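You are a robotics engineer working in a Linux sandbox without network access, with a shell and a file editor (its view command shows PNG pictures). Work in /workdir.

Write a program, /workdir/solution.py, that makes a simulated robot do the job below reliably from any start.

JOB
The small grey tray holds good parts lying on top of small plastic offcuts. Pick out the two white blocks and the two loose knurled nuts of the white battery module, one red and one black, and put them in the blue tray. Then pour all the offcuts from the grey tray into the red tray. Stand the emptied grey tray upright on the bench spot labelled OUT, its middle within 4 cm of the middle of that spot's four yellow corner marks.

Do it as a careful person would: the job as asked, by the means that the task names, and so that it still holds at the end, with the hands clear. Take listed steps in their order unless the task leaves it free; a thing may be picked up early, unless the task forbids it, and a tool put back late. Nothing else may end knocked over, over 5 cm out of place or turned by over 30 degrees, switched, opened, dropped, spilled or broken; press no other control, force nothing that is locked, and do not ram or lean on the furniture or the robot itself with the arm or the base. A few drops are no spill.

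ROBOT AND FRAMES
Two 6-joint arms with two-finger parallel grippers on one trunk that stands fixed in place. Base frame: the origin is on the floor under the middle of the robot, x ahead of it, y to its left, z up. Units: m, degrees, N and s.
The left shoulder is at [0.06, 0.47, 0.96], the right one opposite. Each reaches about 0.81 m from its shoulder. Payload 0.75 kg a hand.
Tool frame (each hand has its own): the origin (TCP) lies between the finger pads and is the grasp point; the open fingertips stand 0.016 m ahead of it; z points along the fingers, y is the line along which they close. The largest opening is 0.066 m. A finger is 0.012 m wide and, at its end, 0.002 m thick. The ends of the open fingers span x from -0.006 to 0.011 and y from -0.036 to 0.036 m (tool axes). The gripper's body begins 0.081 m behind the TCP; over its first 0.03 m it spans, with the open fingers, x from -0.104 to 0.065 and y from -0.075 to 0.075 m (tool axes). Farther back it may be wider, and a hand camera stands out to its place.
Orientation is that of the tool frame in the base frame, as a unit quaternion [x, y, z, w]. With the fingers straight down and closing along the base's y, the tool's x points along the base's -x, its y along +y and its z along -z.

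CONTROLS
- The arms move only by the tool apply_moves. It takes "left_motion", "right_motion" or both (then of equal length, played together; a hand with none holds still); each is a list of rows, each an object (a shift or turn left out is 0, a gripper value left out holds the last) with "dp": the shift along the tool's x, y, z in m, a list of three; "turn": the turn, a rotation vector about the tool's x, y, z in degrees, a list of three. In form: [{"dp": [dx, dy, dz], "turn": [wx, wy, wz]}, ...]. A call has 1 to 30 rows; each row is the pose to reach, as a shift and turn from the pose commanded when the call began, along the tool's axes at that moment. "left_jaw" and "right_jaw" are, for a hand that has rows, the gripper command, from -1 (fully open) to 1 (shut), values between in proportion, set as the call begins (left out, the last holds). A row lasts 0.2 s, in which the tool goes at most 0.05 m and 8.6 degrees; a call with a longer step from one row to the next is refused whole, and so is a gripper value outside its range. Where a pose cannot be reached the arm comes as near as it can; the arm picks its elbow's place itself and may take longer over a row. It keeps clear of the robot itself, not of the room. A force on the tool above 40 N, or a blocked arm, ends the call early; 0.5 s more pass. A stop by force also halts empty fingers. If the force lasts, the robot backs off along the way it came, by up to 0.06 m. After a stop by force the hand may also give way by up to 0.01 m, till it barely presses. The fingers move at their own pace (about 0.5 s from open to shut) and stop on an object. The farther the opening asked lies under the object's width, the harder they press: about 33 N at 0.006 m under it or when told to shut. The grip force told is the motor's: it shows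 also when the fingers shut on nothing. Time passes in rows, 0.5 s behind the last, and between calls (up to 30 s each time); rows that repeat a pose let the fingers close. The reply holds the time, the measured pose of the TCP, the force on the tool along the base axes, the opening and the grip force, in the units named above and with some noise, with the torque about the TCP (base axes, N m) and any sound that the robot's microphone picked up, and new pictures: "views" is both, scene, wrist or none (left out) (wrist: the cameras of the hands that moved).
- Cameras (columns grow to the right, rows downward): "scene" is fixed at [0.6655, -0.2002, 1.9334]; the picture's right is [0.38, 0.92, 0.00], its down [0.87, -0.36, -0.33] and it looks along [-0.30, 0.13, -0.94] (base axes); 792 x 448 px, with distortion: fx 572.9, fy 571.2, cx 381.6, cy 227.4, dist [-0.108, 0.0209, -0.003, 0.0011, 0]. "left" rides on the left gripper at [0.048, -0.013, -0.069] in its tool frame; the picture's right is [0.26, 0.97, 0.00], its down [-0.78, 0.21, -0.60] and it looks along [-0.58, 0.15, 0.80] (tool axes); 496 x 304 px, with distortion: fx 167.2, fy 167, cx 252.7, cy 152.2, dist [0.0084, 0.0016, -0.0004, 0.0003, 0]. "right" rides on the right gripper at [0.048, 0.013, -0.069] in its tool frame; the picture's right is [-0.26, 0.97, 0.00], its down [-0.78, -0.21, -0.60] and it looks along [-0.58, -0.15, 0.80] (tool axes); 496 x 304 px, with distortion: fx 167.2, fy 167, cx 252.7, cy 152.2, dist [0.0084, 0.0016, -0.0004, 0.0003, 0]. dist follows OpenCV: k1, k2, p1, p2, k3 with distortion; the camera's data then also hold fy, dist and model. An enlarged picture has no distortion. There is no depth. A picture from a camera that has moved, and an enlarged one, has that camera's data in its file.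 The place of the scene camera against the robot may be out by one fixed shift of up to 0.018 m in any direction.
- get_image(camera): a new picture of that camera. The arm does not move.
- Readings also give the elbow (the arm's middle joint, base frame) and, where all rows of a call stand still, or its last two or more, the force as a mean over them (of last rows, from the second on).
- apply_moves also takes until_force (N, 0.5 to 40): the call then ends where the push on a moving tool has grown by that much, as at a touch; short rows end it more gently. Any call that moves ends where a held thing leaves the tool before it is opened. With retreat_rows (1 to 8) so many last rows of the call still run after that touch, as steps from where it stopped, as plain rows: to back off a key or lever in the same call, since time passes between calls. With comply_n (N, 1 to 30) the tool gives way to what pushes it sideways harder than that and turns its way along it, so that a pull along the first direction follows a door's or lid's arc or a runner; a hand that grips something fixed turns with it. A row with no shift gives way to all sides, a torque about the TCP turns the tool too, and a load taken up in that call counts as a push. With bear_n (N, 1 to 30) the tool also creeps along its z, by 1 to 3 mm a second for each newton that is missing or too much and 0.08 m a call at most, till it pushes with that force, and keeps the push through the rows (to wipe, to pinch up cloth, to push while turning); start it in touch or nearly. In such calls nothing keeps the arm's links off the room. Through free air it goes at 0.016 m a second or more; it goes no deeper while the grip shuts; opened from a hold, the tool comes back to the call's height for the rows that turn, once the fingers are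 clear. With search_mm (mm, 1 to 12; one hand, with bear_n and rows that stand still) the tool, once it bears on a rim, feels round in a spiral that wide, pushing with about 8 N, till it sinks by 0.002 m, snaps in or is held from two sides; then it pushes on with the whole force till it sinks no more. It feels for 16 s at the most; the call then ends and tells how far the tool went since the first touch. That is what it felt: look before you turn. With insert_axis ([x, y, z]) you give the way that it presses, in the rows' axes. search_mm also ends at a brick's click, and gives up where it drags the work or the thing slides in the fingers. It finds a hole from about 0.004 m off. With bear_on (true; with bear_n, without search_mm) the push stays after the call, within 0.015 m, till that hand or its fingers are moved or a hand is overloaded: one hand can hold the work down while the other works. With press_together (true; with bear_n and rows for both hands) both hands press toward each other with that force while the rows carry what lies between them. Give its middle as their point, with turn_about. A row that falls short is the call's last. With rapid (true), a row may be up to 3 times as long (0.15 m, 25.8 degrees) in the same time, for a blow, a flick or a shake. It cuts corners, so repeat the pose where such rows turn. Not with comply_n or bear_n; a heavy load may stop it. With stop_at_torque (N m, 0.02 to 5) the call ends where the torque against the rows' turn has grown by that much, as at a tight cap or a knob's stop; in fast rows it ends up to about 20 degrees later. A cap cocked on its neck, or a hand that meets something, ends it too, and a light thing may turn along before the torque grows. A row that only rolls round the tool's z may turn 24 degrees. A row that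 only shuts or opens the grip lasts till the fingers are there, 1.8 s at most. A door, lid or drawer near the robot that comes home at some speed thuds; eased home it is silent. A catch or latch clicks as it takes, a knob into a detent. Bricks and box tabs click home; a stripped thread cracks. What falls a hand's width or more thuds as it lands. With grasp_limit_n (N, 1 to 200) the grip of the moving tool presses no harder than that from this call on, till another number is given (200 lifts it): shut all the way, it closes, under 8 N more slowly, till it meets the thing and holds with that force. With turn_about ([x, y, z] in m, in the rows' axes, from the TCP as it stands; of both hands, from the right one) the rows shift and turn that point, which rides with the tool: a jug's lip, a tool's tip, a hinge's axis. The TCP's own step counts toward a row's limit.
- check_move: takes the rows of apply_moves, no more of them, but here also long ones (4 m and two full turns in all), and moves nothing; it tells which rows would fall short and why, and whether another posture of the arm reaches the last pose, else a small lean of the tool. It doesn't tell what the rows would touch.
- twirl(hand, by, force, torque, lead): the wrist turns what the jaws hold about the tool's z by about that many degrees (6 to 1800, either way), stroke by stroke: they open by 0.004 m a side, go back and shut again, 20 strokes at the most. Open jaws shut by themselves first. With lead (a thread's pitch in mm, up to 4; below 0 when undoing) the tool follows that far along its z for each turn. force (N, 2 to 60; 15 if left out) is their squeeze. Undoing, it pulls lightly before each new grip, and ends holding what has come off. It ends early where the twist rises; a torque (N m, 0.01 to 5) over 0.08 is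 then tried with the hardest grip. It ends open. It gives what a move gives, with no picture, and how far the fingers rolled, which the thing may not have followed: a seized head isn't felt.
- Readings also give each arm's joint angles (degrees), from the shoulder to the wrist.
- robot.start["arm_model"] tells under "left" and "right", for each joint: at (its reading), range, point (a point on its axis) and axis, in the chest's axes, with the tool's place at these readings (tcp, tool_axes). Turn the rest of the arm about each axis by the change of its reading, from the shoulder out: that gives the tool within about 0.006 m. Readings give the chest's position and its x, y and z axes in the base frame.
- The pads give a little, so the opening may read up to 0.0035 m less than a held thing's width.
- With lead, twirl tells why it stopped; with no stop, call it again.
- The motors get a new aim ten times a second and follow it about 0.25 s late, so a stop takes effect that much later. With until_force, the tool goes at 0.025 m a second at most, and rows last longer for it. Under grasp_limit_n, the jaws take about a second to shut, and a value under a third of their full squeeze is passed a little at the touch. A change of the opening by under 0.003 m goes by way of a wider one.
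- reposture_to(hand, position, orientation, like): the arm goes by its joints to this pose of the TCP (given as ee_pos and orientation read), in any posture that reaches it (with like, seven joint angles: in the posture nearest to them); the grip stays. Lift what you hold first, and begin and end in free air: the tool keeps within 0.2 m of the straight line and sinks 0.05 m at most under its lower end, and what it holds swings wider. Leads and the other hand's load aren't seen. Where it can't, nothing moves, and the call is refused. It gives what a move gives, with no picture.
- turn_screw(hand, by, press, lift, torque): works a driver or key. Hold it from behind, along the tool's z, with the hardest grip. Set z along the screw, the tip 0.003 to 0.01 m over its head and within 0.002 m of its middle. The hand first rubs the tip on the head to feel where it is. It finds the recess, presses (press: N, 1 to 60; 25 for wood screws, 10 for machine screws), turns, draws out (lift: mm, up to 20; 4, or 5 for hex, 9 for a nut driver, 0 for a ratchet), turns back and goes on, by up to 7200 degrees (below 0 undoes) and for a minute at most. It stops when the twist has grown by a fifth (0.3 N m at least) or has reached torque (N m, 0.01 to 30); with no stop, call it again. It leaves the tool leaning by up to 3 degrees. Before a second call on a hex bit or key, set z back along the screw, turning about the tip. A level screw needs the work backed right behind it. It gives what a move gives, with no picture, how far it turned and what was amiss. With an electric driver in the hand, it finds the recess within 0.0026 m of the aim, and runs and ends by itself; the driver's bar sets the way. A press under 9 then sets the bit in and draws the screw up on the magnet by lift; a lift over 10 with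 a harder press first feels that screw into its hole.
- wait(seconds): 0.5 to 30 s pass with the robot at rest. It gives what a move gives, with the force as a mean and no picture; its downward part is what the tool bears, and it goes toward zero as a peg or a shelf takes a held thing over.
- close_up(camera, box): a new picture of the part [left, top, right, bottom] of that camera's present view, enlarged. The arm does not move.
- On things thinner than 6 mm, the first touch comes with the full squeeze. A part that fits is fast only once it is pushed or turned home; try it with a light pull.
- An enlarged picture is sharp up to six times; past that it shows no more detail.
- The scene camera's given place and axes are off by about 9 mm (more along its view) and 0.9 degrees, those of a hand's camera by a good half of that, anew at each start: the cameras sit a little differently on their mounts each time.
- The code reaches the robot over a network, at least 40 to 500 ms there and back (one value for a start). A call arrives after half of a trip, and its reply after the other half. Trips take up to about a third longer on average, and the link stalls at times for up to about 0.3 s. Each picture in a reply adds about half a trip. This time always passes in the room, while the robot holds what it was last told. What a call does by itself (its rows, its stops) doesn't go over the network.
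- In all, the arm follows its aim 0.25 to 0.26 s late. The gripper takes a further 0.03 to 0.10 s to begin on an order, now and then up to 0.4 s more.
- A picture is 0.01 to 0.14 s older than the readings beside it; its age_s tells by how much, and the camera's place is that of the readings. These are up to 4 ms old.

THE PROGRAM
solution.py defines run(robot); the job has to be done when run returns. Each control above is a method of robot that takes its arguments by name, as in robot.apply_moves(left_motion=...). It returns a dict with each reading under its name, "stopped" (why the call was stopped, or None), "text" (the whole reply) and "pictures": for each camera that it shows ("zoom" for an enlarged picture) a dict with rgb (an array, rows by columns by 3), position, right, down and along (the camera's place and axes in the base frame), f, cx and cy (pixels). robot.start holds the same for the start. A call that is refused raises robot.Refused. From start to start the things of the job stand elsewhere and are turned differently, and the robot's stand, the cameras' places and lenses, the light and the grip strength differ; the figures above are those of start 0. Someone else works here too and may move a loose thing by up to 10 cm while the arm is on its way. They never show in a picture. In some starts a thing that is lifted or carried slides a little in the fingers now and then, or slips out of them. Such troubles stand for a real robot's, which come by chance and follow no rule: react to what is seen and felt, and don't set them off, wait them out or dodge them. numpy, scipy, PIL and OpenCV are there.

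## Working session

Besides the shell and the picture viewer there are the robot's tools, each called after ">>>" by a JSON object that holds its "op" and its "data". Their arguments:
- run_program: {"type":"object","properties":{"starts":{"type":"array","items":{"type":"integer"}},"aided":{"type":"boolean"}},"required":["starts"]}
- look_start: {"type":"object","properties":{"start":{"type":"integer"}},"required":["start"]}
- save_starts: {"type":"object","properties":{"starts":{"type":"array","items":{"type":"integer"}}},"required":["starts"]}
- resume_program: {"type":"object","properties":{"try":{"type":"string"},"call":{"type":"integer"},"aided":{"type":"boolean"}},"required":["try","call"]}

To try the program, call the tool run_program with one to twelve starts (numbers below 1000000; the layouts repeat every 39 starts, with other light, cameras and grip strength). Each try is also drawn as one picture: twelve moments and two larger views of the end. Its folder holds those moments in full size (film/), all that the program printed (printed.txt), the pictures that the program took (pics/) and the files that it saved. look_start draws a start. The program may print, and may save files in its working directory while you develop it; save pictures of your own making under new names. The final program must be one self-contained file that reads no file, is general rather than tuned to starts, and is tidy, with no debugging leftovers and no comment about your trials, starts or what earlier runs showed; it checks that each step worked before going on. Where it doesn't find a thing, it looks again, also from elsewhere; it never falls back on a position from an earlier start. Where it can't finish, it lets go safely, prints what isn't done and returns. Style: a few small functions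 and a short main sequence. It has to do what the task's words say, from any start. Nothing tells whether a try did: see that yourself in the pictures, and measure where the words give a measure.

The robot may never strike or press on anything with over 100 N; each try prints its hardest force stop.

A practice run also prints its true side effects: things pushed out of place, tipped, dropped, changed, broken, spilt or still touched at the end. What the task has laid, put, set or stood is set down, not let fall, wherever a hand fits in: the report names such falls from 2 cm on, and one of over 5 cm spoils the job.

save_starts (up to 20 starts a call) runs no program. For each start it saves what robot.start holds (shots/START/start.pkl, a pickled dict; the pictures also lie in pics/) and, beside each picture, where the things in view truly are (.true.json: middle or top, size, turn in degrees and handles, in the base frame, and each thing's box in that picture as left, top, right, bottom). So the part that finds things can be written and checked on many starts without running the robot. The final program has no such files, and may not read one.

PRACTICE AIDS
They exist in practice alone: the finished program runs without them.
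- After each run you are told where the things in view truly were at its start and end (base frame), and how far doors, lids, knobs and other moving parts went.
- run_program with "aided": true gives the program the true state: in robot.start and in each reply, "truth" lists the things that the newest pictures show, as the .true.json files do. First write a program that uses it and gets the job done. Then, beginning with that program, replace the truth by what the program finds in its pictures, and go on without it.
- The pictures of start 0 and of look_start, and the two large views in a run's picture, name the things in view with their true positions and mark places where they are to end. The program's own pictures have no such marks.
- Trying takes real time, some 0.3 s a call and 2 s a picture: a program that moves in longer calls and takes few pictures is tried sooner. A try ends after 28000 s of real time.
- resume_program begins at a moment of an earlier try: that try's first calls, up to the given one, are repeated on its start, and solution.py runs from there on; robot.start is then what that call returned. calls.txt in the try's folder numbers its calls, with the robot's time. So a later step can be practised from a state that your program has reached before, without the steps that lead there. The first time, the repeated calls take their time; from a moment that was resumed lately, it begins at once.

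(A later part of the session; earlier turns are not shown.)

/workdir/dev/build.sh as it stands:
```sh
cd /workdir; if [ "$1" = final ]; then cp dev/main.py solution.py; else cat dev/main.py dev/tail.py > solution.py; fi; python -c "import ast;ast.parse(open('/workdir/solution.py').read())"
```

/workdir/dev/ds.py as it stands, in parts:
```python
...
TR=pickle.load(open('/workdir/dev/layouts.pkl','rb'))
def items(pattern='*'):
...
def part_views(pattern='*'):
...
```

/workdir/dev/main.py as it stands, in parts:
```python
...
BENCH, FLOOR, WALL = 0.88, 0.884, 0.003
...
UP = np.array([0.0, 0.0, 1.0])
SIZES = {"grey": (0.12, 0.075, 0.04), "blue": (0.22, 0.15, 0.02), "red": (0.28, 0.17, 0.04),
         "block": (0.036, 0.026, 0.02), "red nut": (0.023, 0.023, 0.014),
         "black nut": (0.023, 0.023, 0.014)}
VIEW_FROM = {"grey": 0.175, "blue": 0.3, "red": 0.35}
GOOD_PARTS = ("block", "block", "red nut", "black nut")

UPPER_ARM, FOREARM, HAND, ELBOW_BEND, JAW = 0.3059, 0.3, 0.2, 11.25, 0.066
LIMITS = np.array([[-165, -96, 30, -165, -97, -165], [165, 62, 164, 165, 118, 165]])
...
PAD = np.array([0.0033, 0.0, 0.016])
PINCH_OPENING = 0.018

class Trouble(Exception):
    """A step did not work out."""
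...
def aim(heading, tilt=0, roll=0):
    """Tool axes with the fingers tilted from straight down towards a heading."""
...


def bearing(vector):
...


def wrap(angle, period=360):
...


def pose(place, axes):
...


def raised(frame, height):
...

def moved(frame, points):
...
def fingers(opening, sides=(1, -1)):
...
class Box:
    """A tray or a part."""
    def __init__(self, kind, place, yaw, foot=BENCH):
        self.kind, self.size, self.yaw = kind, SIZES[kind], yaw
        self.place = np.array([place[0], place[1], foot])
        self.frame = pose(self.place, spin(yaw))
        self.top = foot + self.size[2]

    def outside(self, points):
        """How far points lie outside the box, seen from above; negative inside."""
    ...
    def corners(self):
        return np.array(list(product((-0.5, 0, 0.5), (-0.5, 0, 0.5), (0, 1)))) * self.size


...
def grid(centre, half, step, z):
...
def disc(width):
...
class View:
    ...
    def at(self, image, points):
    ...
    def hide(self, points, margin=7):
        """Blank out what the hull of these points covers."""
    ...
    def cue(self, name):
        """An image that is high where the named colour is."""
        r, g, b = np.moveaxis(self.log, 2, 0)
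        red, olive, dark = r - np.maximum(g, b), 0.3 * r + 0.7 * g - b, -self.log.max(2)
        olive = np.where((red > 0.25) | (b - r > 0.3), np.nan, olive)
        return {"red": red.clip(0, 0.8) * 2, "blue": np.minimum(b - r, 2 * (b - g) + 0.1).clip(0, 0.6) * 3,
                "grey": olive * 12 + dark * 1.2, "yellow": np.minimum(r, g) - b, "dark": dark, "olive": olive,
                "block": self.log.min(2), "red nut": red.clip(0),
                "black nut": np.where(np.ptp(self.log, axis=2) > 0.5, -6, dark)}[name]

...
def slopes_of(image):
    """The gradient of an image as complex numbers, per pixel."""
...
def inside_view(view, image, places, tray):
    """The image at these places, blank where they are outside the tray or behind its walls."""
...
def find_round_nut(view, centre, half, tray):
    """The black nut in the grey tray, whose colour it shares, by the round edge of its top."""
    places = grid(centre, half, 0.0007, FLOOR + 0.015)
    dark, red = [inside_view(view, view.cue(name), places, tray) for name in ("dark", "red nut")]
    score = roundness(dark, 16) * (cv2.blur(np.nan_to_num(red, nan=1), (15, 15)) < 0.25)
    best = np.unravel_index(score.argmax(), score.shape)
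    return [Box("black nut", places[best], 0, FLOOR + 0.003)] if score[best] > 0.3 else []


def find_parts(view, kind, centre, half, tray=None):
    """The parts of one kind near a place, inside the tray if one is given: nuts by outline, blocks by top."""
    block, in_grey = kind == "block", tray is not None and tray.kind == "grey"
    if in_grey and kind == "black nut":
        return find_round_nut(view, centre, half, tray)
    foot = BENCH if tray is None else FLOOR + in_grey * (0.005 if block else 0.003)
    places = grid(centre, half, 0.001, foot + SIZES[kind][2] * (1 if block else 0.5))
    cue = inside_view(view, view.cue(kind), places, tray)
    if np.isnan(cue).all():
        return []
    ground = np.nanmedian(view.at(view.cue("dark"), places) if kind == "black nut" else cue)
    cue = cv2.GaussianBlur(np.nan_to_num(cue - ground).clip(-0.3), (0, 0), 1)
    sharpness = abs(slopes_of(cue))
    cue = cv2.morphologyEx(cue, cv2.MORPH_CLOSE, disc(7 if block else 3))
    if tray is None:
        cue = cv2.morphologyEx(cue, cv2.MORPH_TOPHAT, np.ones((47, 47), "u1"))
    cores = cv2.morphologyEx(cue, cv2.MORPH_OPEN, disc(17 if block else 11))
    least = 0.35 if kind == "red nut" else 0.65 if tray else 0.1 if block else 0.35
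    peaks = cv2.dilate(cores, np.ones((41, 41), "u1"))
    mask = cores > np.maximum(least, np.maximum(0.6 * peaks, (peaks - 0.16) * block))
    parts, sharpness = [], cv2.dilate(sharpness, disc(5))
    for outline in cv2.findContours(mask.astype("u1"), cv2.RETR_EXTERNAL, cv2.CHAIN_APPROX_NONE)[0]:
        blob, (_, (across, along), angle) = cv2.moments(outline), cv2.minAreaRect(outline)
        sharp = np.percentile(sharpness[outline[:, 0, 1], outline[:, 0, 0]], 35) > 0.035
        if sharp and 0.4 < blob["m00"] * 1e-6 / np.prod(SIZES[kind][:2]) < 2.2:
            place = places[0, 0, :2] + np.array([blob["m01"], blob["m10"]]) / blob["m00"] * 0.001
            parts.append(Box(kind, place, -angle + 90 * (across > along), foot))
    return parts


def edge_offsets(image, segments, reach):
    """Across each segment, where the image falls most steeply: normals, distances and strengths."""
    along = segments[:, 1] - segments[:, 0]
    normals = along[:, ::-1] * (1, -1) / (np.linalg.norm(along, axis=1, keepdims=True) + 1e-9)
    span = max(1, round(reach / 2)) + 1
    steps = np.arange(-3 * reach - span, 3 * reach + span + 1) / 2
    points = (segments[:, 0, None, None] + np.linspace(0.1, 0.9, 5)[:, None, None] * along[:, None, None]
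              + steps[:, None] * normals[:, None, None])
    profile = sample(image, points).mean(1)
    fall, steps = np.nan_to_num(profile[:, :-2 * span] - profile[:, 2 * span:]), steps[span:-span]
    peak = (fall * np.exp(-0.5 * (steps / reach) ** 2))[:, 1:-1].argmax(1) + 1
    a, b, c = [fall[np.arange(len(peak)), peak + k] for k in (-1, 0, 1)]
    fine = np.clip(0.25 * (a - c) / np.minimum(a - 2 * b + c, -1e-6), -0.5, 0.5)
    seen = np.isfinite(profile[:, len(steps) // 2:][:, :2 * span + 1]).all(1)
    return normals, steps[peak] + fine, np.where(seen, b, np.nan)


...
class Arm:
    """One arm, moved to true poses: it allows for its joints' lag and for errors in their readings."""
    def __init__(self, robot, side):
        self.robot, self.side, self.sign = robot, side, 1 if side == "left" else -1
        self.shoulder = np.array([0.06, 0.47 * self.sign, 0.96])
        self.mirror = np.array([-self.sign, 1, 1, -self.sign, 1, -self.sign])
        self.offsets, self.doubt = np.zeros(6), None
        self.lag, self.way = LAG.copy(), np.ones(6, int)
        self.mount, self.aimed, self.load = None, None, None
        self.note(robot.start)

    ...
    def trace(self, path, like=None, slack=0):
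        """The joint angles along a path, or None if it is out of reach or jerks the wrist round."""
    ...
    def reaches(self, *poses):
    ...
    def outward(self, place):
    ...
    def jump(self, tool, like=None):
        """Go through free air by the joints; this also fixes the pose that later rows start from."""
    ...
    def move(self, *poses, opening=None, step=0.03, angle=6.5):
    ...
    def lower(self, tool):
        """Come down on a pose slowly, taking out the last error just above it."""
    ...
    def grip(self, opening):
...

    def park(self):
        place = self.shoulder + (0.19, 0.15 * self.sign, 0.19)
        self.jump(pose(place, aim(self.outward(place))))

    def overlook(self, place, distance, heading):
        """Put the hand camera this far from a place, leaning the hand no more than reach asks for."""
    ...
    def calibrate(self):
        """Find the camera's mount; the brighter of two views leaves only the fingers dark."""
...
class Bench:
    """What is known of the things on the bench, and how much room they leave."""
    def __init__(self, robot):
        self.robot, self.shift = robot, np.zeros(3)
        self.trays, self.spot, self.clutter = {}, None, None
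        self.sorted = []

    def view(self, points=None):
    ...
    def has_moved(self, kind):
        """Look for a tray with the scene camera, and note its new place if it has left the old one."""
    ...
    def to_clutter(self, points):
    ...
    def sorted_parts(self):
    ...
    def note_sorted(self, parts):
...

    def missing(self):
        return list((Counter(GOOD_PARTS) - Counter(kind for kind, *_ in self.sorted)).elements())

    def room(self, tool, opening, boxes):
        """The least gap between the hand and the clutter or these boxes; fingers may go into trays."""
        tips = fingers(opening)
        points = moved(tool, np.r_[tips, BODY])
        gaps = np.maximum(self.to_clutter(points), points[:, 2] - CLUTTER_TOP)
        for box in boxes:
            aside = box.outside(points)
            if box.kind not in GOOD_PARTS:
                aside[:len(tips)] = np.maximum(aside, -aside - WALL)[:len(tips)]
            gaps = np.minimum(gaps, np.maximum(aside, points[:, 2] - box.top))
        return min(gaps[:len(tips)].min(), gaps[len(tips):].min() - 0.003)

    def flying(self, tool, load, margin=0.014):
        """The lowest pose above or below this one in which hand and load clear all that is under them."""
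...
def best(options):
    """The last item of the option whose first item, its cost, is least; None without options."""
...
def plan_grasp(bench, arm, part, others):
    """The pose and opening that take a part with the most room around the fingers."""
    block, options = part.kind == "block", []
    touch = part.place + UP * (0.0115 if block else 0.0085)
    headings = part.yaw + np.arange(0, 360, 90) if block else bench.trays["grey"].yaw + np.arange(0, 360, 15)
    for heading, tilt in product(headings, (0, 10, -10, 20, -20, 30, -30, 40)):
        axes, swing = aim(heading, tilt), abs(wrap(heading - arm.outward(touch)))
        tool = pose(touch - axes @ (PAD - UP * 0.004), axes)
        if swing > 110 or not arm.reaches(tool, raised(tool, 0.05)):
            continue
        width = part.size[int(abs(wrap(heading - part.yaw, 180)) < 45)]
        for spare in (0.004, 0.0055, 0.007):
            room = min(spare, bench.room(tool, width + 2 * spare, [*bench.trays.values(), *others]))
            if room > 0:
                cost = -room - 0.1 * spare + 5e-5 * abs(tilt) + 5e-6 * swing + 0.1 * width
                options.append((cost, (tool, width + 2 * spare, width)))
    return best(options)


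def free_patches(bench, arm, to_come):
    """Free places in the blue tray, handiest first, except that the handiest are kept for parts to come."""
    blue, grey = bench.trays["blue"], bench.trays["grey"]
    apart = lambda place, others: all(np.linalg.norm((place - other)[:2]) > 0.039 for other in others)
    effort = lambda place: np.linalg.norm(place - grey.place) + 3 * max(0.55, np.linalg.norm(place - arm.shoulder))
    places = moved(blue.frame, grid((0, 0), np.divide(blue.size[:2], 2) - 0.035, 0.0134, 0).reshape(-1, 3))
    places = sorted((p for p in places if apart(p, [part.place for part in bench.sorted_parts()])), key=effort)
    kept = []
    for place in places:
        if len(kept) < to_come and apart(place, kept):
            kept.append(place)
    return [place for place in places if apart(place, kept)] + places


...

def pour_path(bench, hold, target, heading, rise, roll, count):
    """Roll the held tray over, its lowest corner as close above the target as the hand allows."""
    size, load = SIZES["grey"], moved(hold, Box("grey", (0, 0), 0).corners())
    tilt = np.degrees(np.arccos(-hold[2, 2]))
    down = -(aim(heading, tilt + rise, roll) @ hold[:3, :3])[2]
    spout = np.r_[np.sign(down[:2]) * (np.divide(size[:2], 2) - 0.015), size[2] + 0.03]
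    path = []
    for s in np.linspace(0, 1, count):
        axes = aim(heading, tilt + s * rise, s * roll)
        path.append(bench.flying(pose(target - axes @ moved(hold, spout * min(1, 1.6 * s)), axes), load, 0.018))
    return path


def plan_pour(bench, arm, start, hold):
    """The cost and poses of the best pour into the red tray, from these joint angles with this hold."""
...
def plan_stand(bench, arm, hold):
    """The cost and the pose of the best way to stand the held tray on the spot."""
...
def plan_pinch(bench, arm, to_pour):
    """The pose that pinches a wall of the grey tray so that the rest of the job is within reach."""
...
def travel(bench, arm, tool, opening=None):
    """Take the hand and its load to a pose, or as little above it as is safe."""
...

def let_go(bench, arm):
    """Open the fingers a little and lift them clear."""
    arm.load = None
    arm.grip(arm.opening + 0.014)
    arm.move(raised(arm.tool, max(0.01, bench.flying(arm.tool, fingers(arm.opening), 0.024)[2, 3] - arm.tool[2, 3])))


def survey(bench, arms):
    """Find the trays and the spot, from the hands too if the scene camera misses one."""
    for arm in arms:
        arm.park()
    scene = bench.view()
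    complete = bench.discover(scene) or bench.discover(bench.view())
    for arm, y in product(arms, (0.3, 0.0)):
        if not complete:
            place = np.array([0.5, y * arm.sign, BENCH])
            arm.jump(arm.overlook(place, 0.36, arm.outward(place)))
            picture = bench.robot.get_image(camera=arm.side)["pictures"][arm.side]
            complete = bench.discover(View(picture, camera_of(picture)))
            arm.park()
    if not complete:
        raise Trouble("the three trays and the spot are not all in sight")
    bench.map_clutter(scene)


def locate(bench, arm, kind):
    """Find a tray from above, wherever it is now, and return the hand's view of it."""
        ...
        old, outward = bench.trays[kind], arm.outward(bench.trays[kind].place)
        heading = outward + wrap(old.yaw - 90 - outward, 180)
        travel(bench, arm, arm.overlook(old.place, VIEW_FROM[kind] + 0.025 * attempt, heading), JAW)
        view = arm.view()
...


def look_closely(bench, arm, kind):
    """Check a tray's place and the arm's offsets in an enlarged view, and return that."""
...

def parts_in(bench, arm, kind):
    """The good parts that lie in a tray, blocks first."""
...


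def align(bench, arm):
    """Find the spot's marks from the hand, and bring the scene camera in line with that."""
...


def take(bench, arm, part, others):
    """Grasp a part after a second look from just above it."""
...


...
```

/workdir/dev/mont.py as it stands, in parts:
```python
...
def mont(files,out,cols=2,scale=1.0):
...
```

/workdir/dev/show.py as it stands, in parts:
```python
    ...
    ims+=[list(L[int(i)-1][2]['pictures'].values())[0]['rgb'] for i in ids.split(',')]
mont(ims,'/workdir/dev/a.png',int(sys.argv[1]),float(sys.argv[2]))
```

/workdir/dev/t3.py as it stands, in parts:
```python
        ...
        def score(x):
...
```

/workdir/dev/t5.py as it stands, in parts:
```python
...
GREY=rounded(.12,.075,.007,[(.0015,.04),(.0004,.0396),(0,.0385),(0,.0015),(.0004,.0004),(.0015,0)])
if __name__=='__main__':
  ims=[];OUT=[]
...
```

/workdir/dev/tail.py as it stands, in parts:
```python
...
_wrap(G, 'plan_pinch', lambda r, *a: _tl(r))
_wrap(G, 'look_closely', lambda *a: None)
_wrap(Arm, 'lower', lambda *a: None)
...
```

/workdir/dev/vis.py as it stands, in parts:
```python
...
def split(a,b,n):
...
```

```bash
cd /workdir && cp dev/main.py dev/main_v3.py && python - <<'E'
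import re
s=open('dev/main.py').read()
def rep(a,b,n=1):
    global s
    assert s.count(a)>=1,a
    s=s.replace(a,b) if n==0 else s.replace(a,b,n)
def between(a,b,new):
    global s
    i=s.index(a); j=s.index(b,i) if b else len(s)
    s=s[:i]+new+s[j:]
rep('''         "black nut": (0.023, 0.023, 0.014)}''','''         "black nut": (0.023, 0.023, 0.014), "offcut": (0.022, 0.014, 0.006)}''')
rep('''GOOD_PARTS = ("block", "block", "red nut", "black nut")
''','''GOOD_PARTS = Counter({"block": 2, "red nut": 1, "black nut": 1})
# The least contrast of a small thing in a tray and on the bench, and the least width of its patch in mm.
LOOKS = {"block": (0.65, 0.1, 17), "red nut": (0.35, 0.35, 11), "black nut": (0.65, 0.35, 11),
         "offcut": (0.2, 0.2, 9)}
''')
rep("PINCH_OPENING = 0.018","PINCH_OPENING, RELEASE = 0.018, 0.011")
rep('''        return np.array(list(product((-0.5, 0, 0.5), (-0.5, 0, 0.5), (0, 1)))) * self.size
''','''        points = np.array(list(product((-0.5, 0, 0.5), (-0.5, 0, 0.5), (0, 1))))
        points[points[:, :2].all(1), :2] *= 0.71 if "nut" in self.kind else 1
        return points * self.size
''')
rep('''"block": self.log.min(2), "red nut": red.clip(0),''','''"block": self.log.min(2), "red nut": red.clip(0, 0.2) * 3, "offcut": dark,''')
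rep('''(cv2.blur(np.nan_to_num(red, nan=1), (15, 15)) < 0.25)''','''(cv2.blur(np.nan_to_num(red, nan=1), (15, 15)) < 0.33)''')
rep("if score[best] > 0.3 else []","if score[best] > 0.55 else []")
between("def find_parts(","def edge_offsets",'''def find_parts(view, kind, centre, half, tray=None):
    """The things of one kind near a place, inside the tray if one is given: nuts by outline, blocks by top."""
    block, in_grey = kind == "block", tray is not None and tray.kind == "grey"
    if in_grey and kind == "black nut":
        return find_round_nut(view, centre, half, tray)
    foot = BENCH if tray is None else FLOOR + (in_grey and kind in GOOD_PARTS) * (0.005 if block else 0.003)
    places = grid(centre, half, 0.001, foot + SIZES[kind][2] * (1 if block else 0.5))
    cue = inside_view(view, view.cue(kind), places, tray)
    if np.isnan(cue).all():
        return []
    cue = np.nan_to_num(cue - np.nanmedian(view.at(view.cue("dark"), places) if kind == "black nut" else cue))
    cue = cv2.GaussianBlur(abs(cue) if kind == "offcut" else cue.clip(-0.3), (0, 0), 1)
    sharpness = cv2.dilate(abs(slopes_of(cue)), disc(5))
    cue = cv2.morphologyEx(cue, cv2.MORPH_CLOSE, disc(7 if block else 3))
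    if tray is None:
        cue = cv2.morphologyEx(cue, cv2.MORPH_TOPHAT, np.ones((47, 47), "u1"))
    cores = cv2.morphologyEx(cue, cv2.MORPH_OPEN, disc(LOOKS[kind][2]))
    peaks = cv2.dilate(cores, np.ones((41, 41), "u1"))
    mask = cores > np.maximum(LOOKS[kind][tray is None], np.maximum(0.6 * peaks, (peaks - 0.16) * block))
    parts = []
    for outline in cv2.findContours(mask.astype("u1"), cv2.RETR_EXTERNAL, cv2.CHAIN_APPROX_NONE)[0]:
        blob, (_, (across, along), angle) = cv2.moments(outline), cv2.minAreaRect(outline)
        sharp = np.percentile(sharpness[outline[:, 0, 1], outline[:, 0, 0]], 35) > 0.035
        if sharp and 0.5 < blob["m00"] * 1e-6 / np.prod(SIZES[kind][:2]) < 2.2:
            place = places[0, 0, :2] + np.array([blob["m01"], blob["m10"]]) / blob["m00"] * 0.001
            parts.append(Box(kind, place, -angle + 90 * (across > along), foot))
    return parts


''')
rep('''        self.mount, self.aimed, self.load = None, None, None
''','''        self.mount = self.aimed = None
        # The thing in the fingers as it lay when gripped, its pose and points in the tool frame, its width.
        self.held = self.hold = self.load = self.width = None
''')
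rep('''    def park(self):''','''    def grasp(self, thing, least, most):
        """Shut the fingers, and check by their opening that they hold the thing."""
        self.grip(0)
        if not least < self.opening < most:
            raise Trouble(f"the fingers have not closed on the {thing.name}")
        self.held, self.hold, self.width = thing, np.linalg.inv(self.tool) @ thing.frame, self.opening
        self.load = moved(self.hold, thing.corners())

    def holds(self):
        return self.held is not None and self.opening > 0.5 * self.width

    def park(self):''')
rep('''        self.top = foot + self.size[2]
''','''        self.top = foot + self.size[2]
        self.name = kind if kind in LOOKS else f"{kind} tray"
''')
rep('''        self.sorted = []
''','''        self.sorted, self.taken, self.last_left = [], Counter(), None
        self.poured, self.setbacks = False, 0
''')
between("    def missing(self):","    def room(",'''    def note_left(self, thing):
        """Note where the hand has left a thing, or lost it."""
        self.last_left = thing.place
        if thing.kind == "grey":
            self.trays["grey"] = thing
        elif self.tray_at(thing.place) is self.trays["blue"]:
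            self.note_sorted([*self.sorted_parts(), thing])

    def tray_at(self, place):
        return next((tray for tray in self.trays.values() if tray.outside(place) < 0), None)

''')
rep('''bench.trays["grey"].yaw + np.arange(0, 360, 15)''','''bench.trays["grey"].yaw + np.arange(0, 360, 15)''')
between("def free_patches(","def pour_path(",'''def rest_at(bench, arm, place):
    """The most upright pose that rests the load at this place of the blue tray's floor, if there is room."""
    blue, others = bench.trays["blue"], bench.sorted_parts()
    lowest = np.r_[arm.load, fingers(arm.opening)[:4] + UP * 0.002]
    for tilt in range(0, 51, 5):
        axes = aim(arm.outward(place), tilt)
        tool = pose(place - axes @ arm.load.mean(0), axes)
        tool = raised(tool, FLOOR + 0.002 - moved(tool, lowest)[:, 2].min())
        if arm.reaches(tool) and arm.trace([raised(tool, 0.035)], slack=1):
            load = moved(tool, arm.load)
            gap = min([-blue.outside(load).max() - WALL, *(part.outside(load).min() for part in others)])
            room = bench.room(tool, arm.opening + RELEASE, [*bench.trays.values(), *others])
            return tool if gap > 0.005 and room > 0.002 else None
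    return None


def plan_drop(bench, arm, to_come):
    """The pose that sets the load in the blue tray, as near at hand as leaves room for the parts to come."""
    blue, others = bench.trays["blue"], bench.sorted_parts()
    apart = lambda a, b: np.linalg.norm((a - b)[:2])
    effort = lambda place: (apart(place, bench.trays["grey"].place) + 3 * max(0.55, apart(place, arm.shoulder))
                            + 6 * max(-0.04, blue.outside(place))
                            - 6 * min([0.046, *(apart(place, part.place) for part in others)]))
    places = moved(blue.frame, grid((0, 0), np.divide(blue.size[:2], 2) - 0.028, 0.008, 0).reshape(-1, 3))
    free, options = [], []
    for place in sorted(places, key=effort):
        if (tool := rest_at(bench, arm, place)) is not None:
            free.append((place, tool))
            packed = []
            for patch in sorted(free, key=lambda patch: -apart(patch[0], arm.shoulder)):
                packed += [patch] * all(apart(patch[0], other) > 0.042 for other, _ in packed)
            if len(packed) > to_come:
                return packed[0][1]
            options.append(((-len(packed), -len(free)), packed[0][1]))
    return best(options)


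''')
between("def let_go(","def survey(",'''def let_go(bench, arm):
    """Open shut fingers a little and lift them clear."""
    if arm.held:
        frame = arm.tool @ arm.hold
        bench.note_left(Box(arm.held.kind, moved(arm.tool, arm.load.mean(0)), bearing(frame[:3, 0])))
    arm.held = arm.load = None
    if arm.reply[f"{arm.side}_grip_force"] > 1:
        arm.grip(arm.opening + RELEASE)
    clear = bench.flying(arm.tool, fingers(arm.opening), 0.024)
    arm.move(raised(arm.tool, max(0.005, clear[2, 3] - arm.tool[2, 3])))


def set_down(bench, arm, tool):
    travel(bench, arm, raised(tool, 0.03))
    arm.lower(tool)
    let_go(bench, arm)


''')
rep('''        heading = outward + wrap(old.yaw - 90 - outward, 180)
''','''        heading = outward + wrap(old.yaw - 90 - outward + (0, 35, -35)[(attempt + bench.setbacks) % 3], 180)
''')
between("def parts_in(","def align(",'''def things_in(bench, arm, kind, sorts):
    """The things of these sorts that lie in a tray."""
    locate(bench, arm, kind)
    view, tray = look_closely(bench, arm, kind), bench.trays[kind]
    return [thing for sort in sorts for thing in find_parts(view, sort, tray.place, 0.6 * tray.size[0], tray)]


def strays(bench, arm, place):
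    """The good parts that lie loose on the bench around a place."""
    place = np.r_[place[:2], BENCH]
    travel(bench, arm, arm.overlook(place, 0.28, arm.outward(place) + (0, 35, -35)[bench.setbacks % 3]), JAW)
    view = arm.view(grid(place, 0.16, 0.16, BENCH).reshape(-1, 3))
    for tray in bench.trays.values():
        view.hide(moved(tray.frame, tray.corners()))
    return [part for kind in GOOD_PARTS for part in find_parts(view, kind, place, 0.2)
            if bench.to_clutter(part.place) > 0.045]


''')
between("def take(",None,'''def get_ready(bench, arm):
    """Bring the hand camera, the arm and the scene camera in line with each other."""
    grey = bench.trays["grey"]
    arm.jump(arm.overlook(grey.place, VIEW_FROM["grey"] + 0.04 * bench.setbacks, 25 * arm.sign * bench.setbacks))
    arm.calibrate()
    locate(bench, arm, "grey")
    align(bench, arm)
    return True


def still_missing(bench, arm):
    """The good parts that have not been taken or are not to be seen in the blue tray."""
    found = things_in(bench, arm, "blue", GOOD_PARTS)
    seen = [part for part in found if bench.taken[part.kind]]
    hidden = [old for old in bench.sorted_parts() if all(part.outside(old.place) > 0.01 for part in seen)]
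    bench.note_sorted(seen + hidden)
    return GOOD_PARTS - (Counter(part.kind for part in seen) & bench.taken)


def next_part(bench, arm, missing):
    """A missing part and its neighbours, from the grey tray or else from the bench."""
    parts = things_in(bench, arm, "grey", GOOD_PARTS)
    for place in (bench.last_left, bench.trays["grey"].place, bench.trays["blue"].place):
        if place is not None and not any(missing[part.kind] for part in parts):
            parts = strays(bench, arm, place)
    for part in parts:
        others = [other for other in parts if other is not part]
        if missing[part.kind] and (plan := plan_grasp(bench, arm, part, others)):
            return part, plan
    raise Trouble(f"no {' or '.join(missing)} is found where the fingers can take it")


def take(bench, arm, part, plan):
    """Grasp a part after a second look from just above it."""
    tool, opening, width = plan
    travel(bench, arm, tool, opening)
    in_tray = bench.tray_at(part.place)
    view = look_closely(bench, arm, "grey") if in_tray else arm.view(moved(part.frame, part.corners() * (4, 4, 1)))
    again = find_parts(view, part.kind, part.place, 0.04 if in_tray else 0.06, in_tray and bench.trays["grey"])
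    seen = best((np.linalg.norm(new.place - part.place), new) for new in again)
    if seen is None or np.linalg.norm(seen.place - part.place) > (0.012 if in_tray else 0.025):
        raise Trouble(f"the {part.name} is not where it was seen")
    arm.lower(pose(seen.place - part.place, np.eye(3)) @ tool)
    arm.grasp(Box(part.kind, seen.place, part.yaw, part.place[2]), 0.01, width + 0.005)
    bench.taken[part.kind] += 1
    arm.move(bench.flying(arm.tool, arm.load, 0.018))


def put(bench, arm, to_come):
    """Carry the held part to the blue tray and set it down there."""
    for attempt in range(4):
        tool = plan_drop(bench, arm, to_come + attempt // 2)
        if tool is None:
            raise Trouble("no free patch of the blue tray is within reach")
        local = np.linalg.inv(bench.trays["blue"].frame) @ tool
        try:
            travel(bench, arm, raised(tool, 0.03))
            look_closely(bench, arm, "blue")
            arm.lower(bench.trays["blue"].frame @ local)
            return let_go(bench, arm)
        except Trouble:
            if not arm.holds():
                raise
            locate(bench, arm, "blue")
    raise Trouble("the part can't be set down in the blue tray")


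def sort_parts(bench, arm):
    """Move one more good part to the blue tray, or tell that all are seen there."""
    missing = still_missing(bench, arm)
    if missing:
        take(bench, arm, *next_part(bench, arm, missing))
        put(bench, arm, sum(missing.values()) - 1)
    return not missing


def pinch(bench, arm, to_pour):
    """Pinch a wall of the grey tray."""
    tool = plan_pinch(bench, arm, to_pour)
    if tool is None:
        raise Trouble("no wall of the grey tray can be pinched")
    local = np.linalg.inv(bench.trays["grey"].frame) @ tool
    travel(bench, arm, tool, PINCH_OPENING)
    look_closely(bench, arm, "grey")
    arm.lower(bench.trays["grey"].frame @ local)
    arm.grasp(bench.trays["grey"], 0.0008, 0.006)
    del bench.trays["grey"]


def pour(bench, arm):
    """Empty the held tray into the red one and turn it upright again."""
    for _ in range(3):
        plan = plan_pour(bench, arm, arm.angles, arm.hold)
        if plan is None:
            raise Trouble("the red tray is out of reach with this hold")
        path = plan[1]
        travel(bench, arm, path[0])
        if not bench.has_moved("red"):
            break
    arm.move(*path)
    arm.move(*path[-2:-5:-1], *path[-3:])
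    bench.poured = True
    arm.move(*path[::-1])


def clear_tray(bench, arm):
    """Pour the grey tray out and stand it on the spot, or tell that it is seen there empty."""
    if not bench.poured:
        locate(bench, arm, "red")
    full = things_in(bench, arm, "grey", ["offcut"]) or not bench.poured
    if not full and np.linalg.norm(bench.trays["grey"].place - bench.spot) < 0.028:
        return True
    pinch(bench, arm, full)
    if full:
        pour(bench, arm)
    plan = plan_stand(bench, arm, arm.hold)
    if plan is None:
        raise Trouble("the spot is out of reach with this hold")
    set_down(bench, arm, plan[1])
    return False


def persist(step, bench, arm, rounds):
    """Repeat a step till it tells that its goal is reached; after trouble, put back what is held."""
    for _ in range(rounds):
        try:
            done = step(bench, arm)
            bench.setbacks = 0
            if done:
                return True
        except Trouble as trouble:
            print("Setback:", trouble)
            bench.setbacks += 1
            if arm.holds():
                set_down(bench, arm, arm.held.frame @ np.linalg.inv(arm.hold))
            else:
                let_go(bench, arm)
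    return False


def run(robot):
    bench, arms = Bench(robot), [Arm(robot, side) for side in ("left", "right")]
    try:
        survey(bench, arms)
        arm = arms[int(bench.trays["grey"].place[1] < 0)]
        if not persist(get_ready, bench, arm, 4):
            raise Trouble("nothing is sorted or poured, as the hand camera can't be brought in line")
        if not persist(sort_parts, bench, arm, 12):
            print("Not done: not all good parts are seen in the blue tray")
            if GOOD_PARTS - bench.taken:
                raise Trouble("nothing is poured, as a good part may still be in the grey tray")
        if not persist(clear_tray, bench, arm, 6):
            print("Not done: the grey tray is not seen empty on the spot")
        arm.park()
    except Trouble as trouble:
        print("Not done:", trouble)
''')
rep('''if box.kind not in GOOD_PARTS:''','''if box.kind in VIEW_FROM:''')
open('dev/main.py','w').write(s)
E
cat > dev/t15.py <<'E'
import sys,pickle,time; sys.path.insert(0,'/workdir/dev')
from main import *
np.set_printoptions(precision=0,suppress=True,linewidth=200)
S=pickle.load(open('dev/t14.pkl','rb')); TR=pickle.load(open('dev/layouts.pkl','rb')); rng=np.random.default_rng(0)
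class Rb: pass
for i in map(int,sys.argv[1:]) if sys.argv[1:] else range(39):
    r=Rb(); r.start=pickle.load(open(f'shots/{i}/start.pkl','rb')); b=Bench(r); tr,b.spot,b.clutter=S[i]; b.clutter=b.clutter.astype('f4')
    b.trays={k:Box(k,t.place,t.yaw) for k,t in tr.items()}
    g=b.trays['grey']=Box('grey',TR[i%39]['scrap tray'][:2],90); arm=Arm(r,'left' if g.place[1]>0 else 'right'); t0=time.time()
    parts=[Box('block',g.place+(0,-.034,0),90,.889),Box('block',g.place+(0,.035,0),90,.889),Box('red nut',g.place+(.016,-.002,0),0,.887),Box('black nut',g.place+(-.016,-.001,0),0,.887)]
    s='%2d %s'%(i,arm.side[0])
    for k,p in enumerate(parts):
        t,o,w=plan_grasp(b,arm,p,parts[k+1:]); arm.opening=w; arm.load=load=moved(np.linalg.inv(t)@p.frame,p.corners()); d=plan_drop(b,arm,3-k)
        s+=(' t%2.0f/%2.0f'%(np.degrees(np.arccos(-d[2,2])),-1e3*b.trays['blue'].outside(moved(d,load.mean(0)))) if d is not None else ' NONE')
        if d is not None: b.note_left(Box(p.kind,moved(d,load.mean(0))+rng.normal(0,.003,3),bearing((d@np.linalg.inv(t)@p.frame)[:3,0])))
    print(s,'%.1fs'%(time.time()-t0),end=' | ' if i%2==0 else '\n')
E
python dev/t15.py; python dev/t24.py
```

```text
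 0 l t20/46 t25/67 t15/43 t10/27 0.5s |  1 l t45/43 t40/67 t35/38 t20/27 0.7s
 2 l t35/43 t35/67 t25/30 t25/38 0.5s |  3 r t 0/35 t 0/59 t 0/38 t 0/43 0.4s
 4 l t40/62 t40/59 t30/35 t30/27 0.5s |  5 l t40/46 t40/67 t30/35 t25/27 0.6s
 6 l t30/43 t30/67 t20/38 t15/35 0.5s |  7 r t 0/38 t 0/43 t 0/43 t 0/43 0.3s
 8 l t30/43 t25/51 t15/38 t10/35 0.6s |  9 l t45/59 t45/43 t30/38 t30/30 0.6s
10 l t45/67 t40/43 t35/38 t30/38 0.6s | 11 l t45/43 t50/67 t35/43 t35/38 0.6s
12 l t15/43 t15/62 t 5/30 t 5/30 0.4s | 13 l t40/43 t40/43 t40/59 t30/27 0.5s
14 l t40/67 t40/43 t30/38 t25/30 0.5s | 15 l t40/43 t35/51 t25/38 t20/35 0.5s
16 l t40/59 t35/35 t25/38 t20/35 0.6s | 17 r t 0/38 t 0/67 t 0/38 t 0/35 0.4s
18 l t10/59 t 5/35 t 5/43 t 0/38 0.4s | 19 l t35/38 t30/70 t25/35 t15/35 0.5s
20 l t25/59 t20/51 t15/38 t 5/30 0.5s | 21 l t40/43 t40/67 t30/35 t30/30 0.6s
22 l t45/43 t45/67 t35/38 t30/27 0.6s | 23 l t35/67 t35/35 t25/38 t25/30 0.4s
24 l t40/43 t45/67 t30/46 t25/30 0.6s | 25 l t50/43 t45/59 t40/38 t30/35 0.7s
26 l t35/43 t30/59 t30/38 t15/27 0.6s | 27 l t15/43 t15/59 t 5/46 t 0/27 0.5s
28 r t 0/38 t 0/35 t 0/75 t 0/43 0.4s | 29 l t50/51 t50/38 t45/38 t35/30 1.8s
30 l t45/43 t45/59 t35/46 t30/30 0.6s | 31 l t15/59 t15/51 t 5/30 t 0/38 0.5s
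32 l t20/51 t20/59 t10/46 t 0/27 0.5s | 33 l t25/67 t20/43 t15/43 t10/30 0.5s
34 l t40/43 t35/75 t25/38 t15/27 0.6s | 35 l t15/59 t25/51 t10/43 t 5/30 0.5s
36 l t35/38 t35/62 t25/35 t15/27 0.5s | 37 r t 0/43 t 0/35 t 0/67 t 0/38 0.4s
38 r t 0/35 t 0/67 t 0/43 t 0/43 0.3s | 012_start13 34 grey block 0 want 1 []
013_start39 84 blue black nut 0 want 1 []
013_start45 67 blue red nut 0 want 1 []
013_start45 85 blue red nut 0 want 1 []
118 pos [2.9 6.  6.  6.5 6.5 6.6 6.6 6.9] 0.77308166 neg [5.3 5.3 5.4 5.5 5.8 8.3] P [-16.1  -2.8] [-16.8  -3.5 -15.4   1.4]
```

```bash
cd /workdir && cat > dev/t26.py <<'E'
from ds import *
import inspect
np.set_printoptions(precision=2,suppress=True,linewidth=200)
src=inspect.getsource(main.find_parts).replace('        if sharp and','        DBG.append((kind,blob["m00"]*1e-6/np.prod(SIZES[kind][:2]),np.percentile(sharpness[outline[:, 0, 1], outline[:, 0, 0]], 35),cores[outline[0,0,1],outline[0,0,0]],peaks[outline[0,0,1],outline[0,0,0]]))\n        if sharp and').replace('    parts = []\n','    parts = []; IM.append((cue,mask))\n')
DBG=[];IM=[]; exec(src)
if __name__=='__main__':
  ims=[]
  for a in sys.argv[1:]:
    run,i,k=a.split(':')
    for r,it,v,tray in part_views(run):
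        if it['i']==int(i):
            DBG.clear(); IM.clear(); find_parts(v,k.replace('_',' '),tray.place,.6*tray.size[0],tray); print(a,[np.array(d[1:]) for d in DBG],IM[0][0].max())
            ims+=[v.picture['rgb'],cv2.resize(np.dstack([(IM[0][0]*150+50).clip(0,255)]*2+[IM[0][1]*255]).astype('u1'),(304,304))]
  mont(ims,'/workdir/dev/a.png',4,.6)
E
python dev/t26.py 012_start13:34:block 013_start39:84:black_nut 013_start45:67:red_nut 013_start45:85:red_nut
```

```text
012_start13:34:block [array([0.46, 0.41, 0.67, 0.78])] 1.2748059
013_start39:84:black_nut [] 1.0003021
013_start45:67:red_nut [] 0.59030336
013_start45:85:red_nut [] 0.593005
```

View /workdir/dev/a.png

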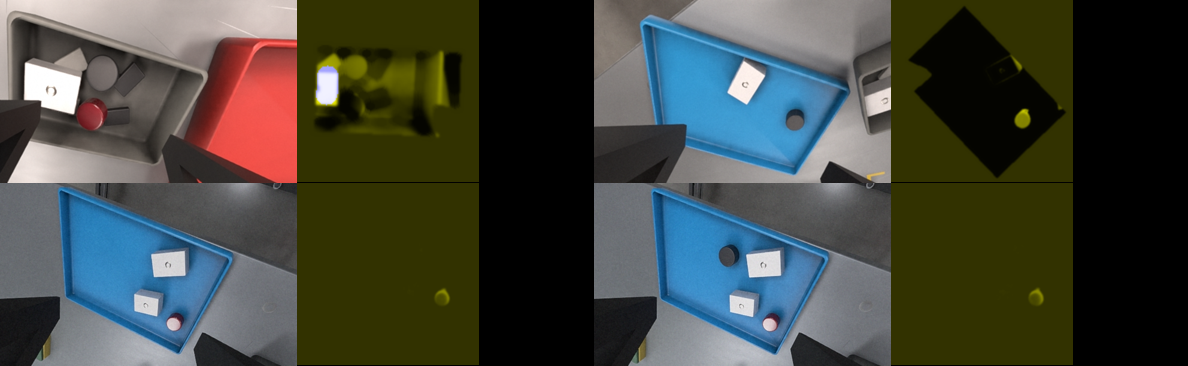

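```bash
cd /workdir && cat > dev/ed.py <<'E'
s=open('/workdir/dev/main.py').read()
def rep(a,b,n=1):
    global s
    assert s.count(a)>=1,a
    s=s.replace(a,b) if n==0 else s.replace(a,b,n)
def between(a,b,new):
    global s
    i=s.index(a); j=s.index(b,i) if b else len(s)
    s=s[:i]+new+s[j:]
def save(): open('/workdir/dev/main.py','w').write(s)
E
cd dev && python - <<'E'
from ed import *
between("# The least contrast of a small","UPPER_ARM, FOREARM",'''# The least contrast that a small thing shows in the grey tray, in the blue one and on the bench.
CONTRASTS = {"block": (0.65, 0.65, 0.1), "red nut": (0.3, 0.2, 0.25), "black nut": (None, 0.4, 0.35),
             "offcut": (0.2, None, None)}

''')
rep("kind if kind in LOOKS else","kind if kind in CONTRASTS else")
rep("disc(LOOKS[kind][2])","disc(17 if block else 9 if kind == \"offcut\" else 11)")
rep("    mask = cores > np.maximum(LOOKS[kind][tray is None], ","    least = CONTRASTS[kind][0 if in_grey else 1 if tray else 2]\n    mask = cores > np.maximum(least, ")
rep("sharp and 0.5 <","sharp and 0.4 <")
rep('''            parts.append(Box(kind, place, -angle + 90 * (across > along), foot))
    return parts
''','''            strength = blob["m00"] * peaks[tuple(outline[0, 0, ::-1])]
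            parts.append((strength, Box(kind, place, -angle + 90 * (across > along), foot)))
    return [part for _, part in sorted(parts, key=lambda part: -part[0])]
''')
save()
E
cd .. && python dev/t24.py && cat > dev/t27.py <<'E'
from ds import *
for run,it,v,tray in part_views():
    if tray is not None and tray.kind=='grey' and len(it['taken'])>=3: print(run,it['i'],len(it['taken']),len(find_parts(v,'offcut',tray.place,.07,tray)),end='; ')
E
python dev/t27.py; sed -i "s/_wrap(G, 'look_closely'/_wrap(G, 'let_go', lambda *a: '')\n_wrap(G, 'look_closely'/" dev/tail.py; sh dev/build.sh
```

```text
013_start45 67 blue red nut 0 want 1 []
013_start45 85 blue red nut 0 want 1 []
118 pos [2.9 6.  6.  6.5 6.5 6.6 6.6 6.9] 0.77308166 neg [5.3 5.3 5.4 5.5 5.8 8.3] P [-16.1  -2.8] [-16.8  -3.5 -15.4   1.4]
010_start1 55 3 3; 010_start1 57 3 3; 011_start1 55 3 5; 011_start1 57 3 2; 011_start3 57 3 4; 011_start3 59 3 2; 012_start0 72 3 5; 012_start0 74 3 2; 012_start13 69 3 5; 012_start13 71 3 3; 012_start2 72 3 5; 012_start2 74 3 2; 012_start2 86 4 4; 012_start2 91 4 5; 012_start2 96 4 4; 012_start2 101 4 4; 012_start4 66 3 5; 012_start4 68 3 2; 012_start7 62 3 5; 012_start7 64 3 2; 013_start45 70 3 6; 013_start45 72 3 3; 
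```

```bash
cd /workdir && python - <<'E'
import sys; sys.path.insert(0,'dev')
from ds import *
for run,it,v,tray in part_views('013_start45'):
    if it['i'] in(67,):
        pl=grid(tray.place,.132,.001,FLOOR+.007); c=inside_view(v,v.cue('red nut'),pl,tray); i,j=np.unravel_index(np.nanargmax(cv2.blur(np.nan_to_num(c),(15,15))),c.shape)
        np.set_printoptions(precision=2,suppress=True,linewidth=200)
        print((c[i-15:i+16:3,j-15:j+16:3])); print(np.exp(v.at(v.log,pl))[i,j-15:j+16:3].round().astype(int).tolist())
E
python dev/t26.py 013_start45:67:red_nut
```

```text
[[0.   0.   0.   0.   0.   0.   0.   0.   0.   0.   0.  ]
 [0.   0.   0.   0.   0.   0.   0.   0.   0.   0.   0.  ]
 [0.   0.   0.   0.   0.09 0.37 0.17 0.   0.   0.   0.  ]
 [0.   0.   0.   0.47 0.6  0.6  0.52 0.   0.   0.   0.  ]
 [0.   0.   0.56 0.46 0.36 0.5  0.6  0.2  0.   0.   0.  ]
 [0.   0.23 0.26 0.19 0.2  0.24 0.37 0.6  0.   0.   0.  ]
 [0.   0.31 0.18 0.16 0.17 0.19 0.29 0.6  0.   0.   0.  ]
 [0.   0.23 0.15 0.16 0.18 0.19 0.25 0.51 0.   0.   0.  ]
 [0.   0.13 0.13 0.14 0.15 0.15 0.23 0.46 0.   0.   0.  ]
 [0.   0.   0.12 0.14 0.14 0.17 0.25 0.16 0.   0.   0.  ]
 [0.   0.   0.   0.05 0.1  0.12 0.04 0.   0.   0.   0.  ]]
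[[76, 119, 162], [114, 89, 106], [220, 196, 201], [219, 202, 206], [216, 198, 202], [213, 192, 197], [208, 177, 184], [124, 82, 93], [61, 68, 97], [80, 104, 133], [85, 115, 149]]
013_start45:67:red_nut [] 0.59030336
```

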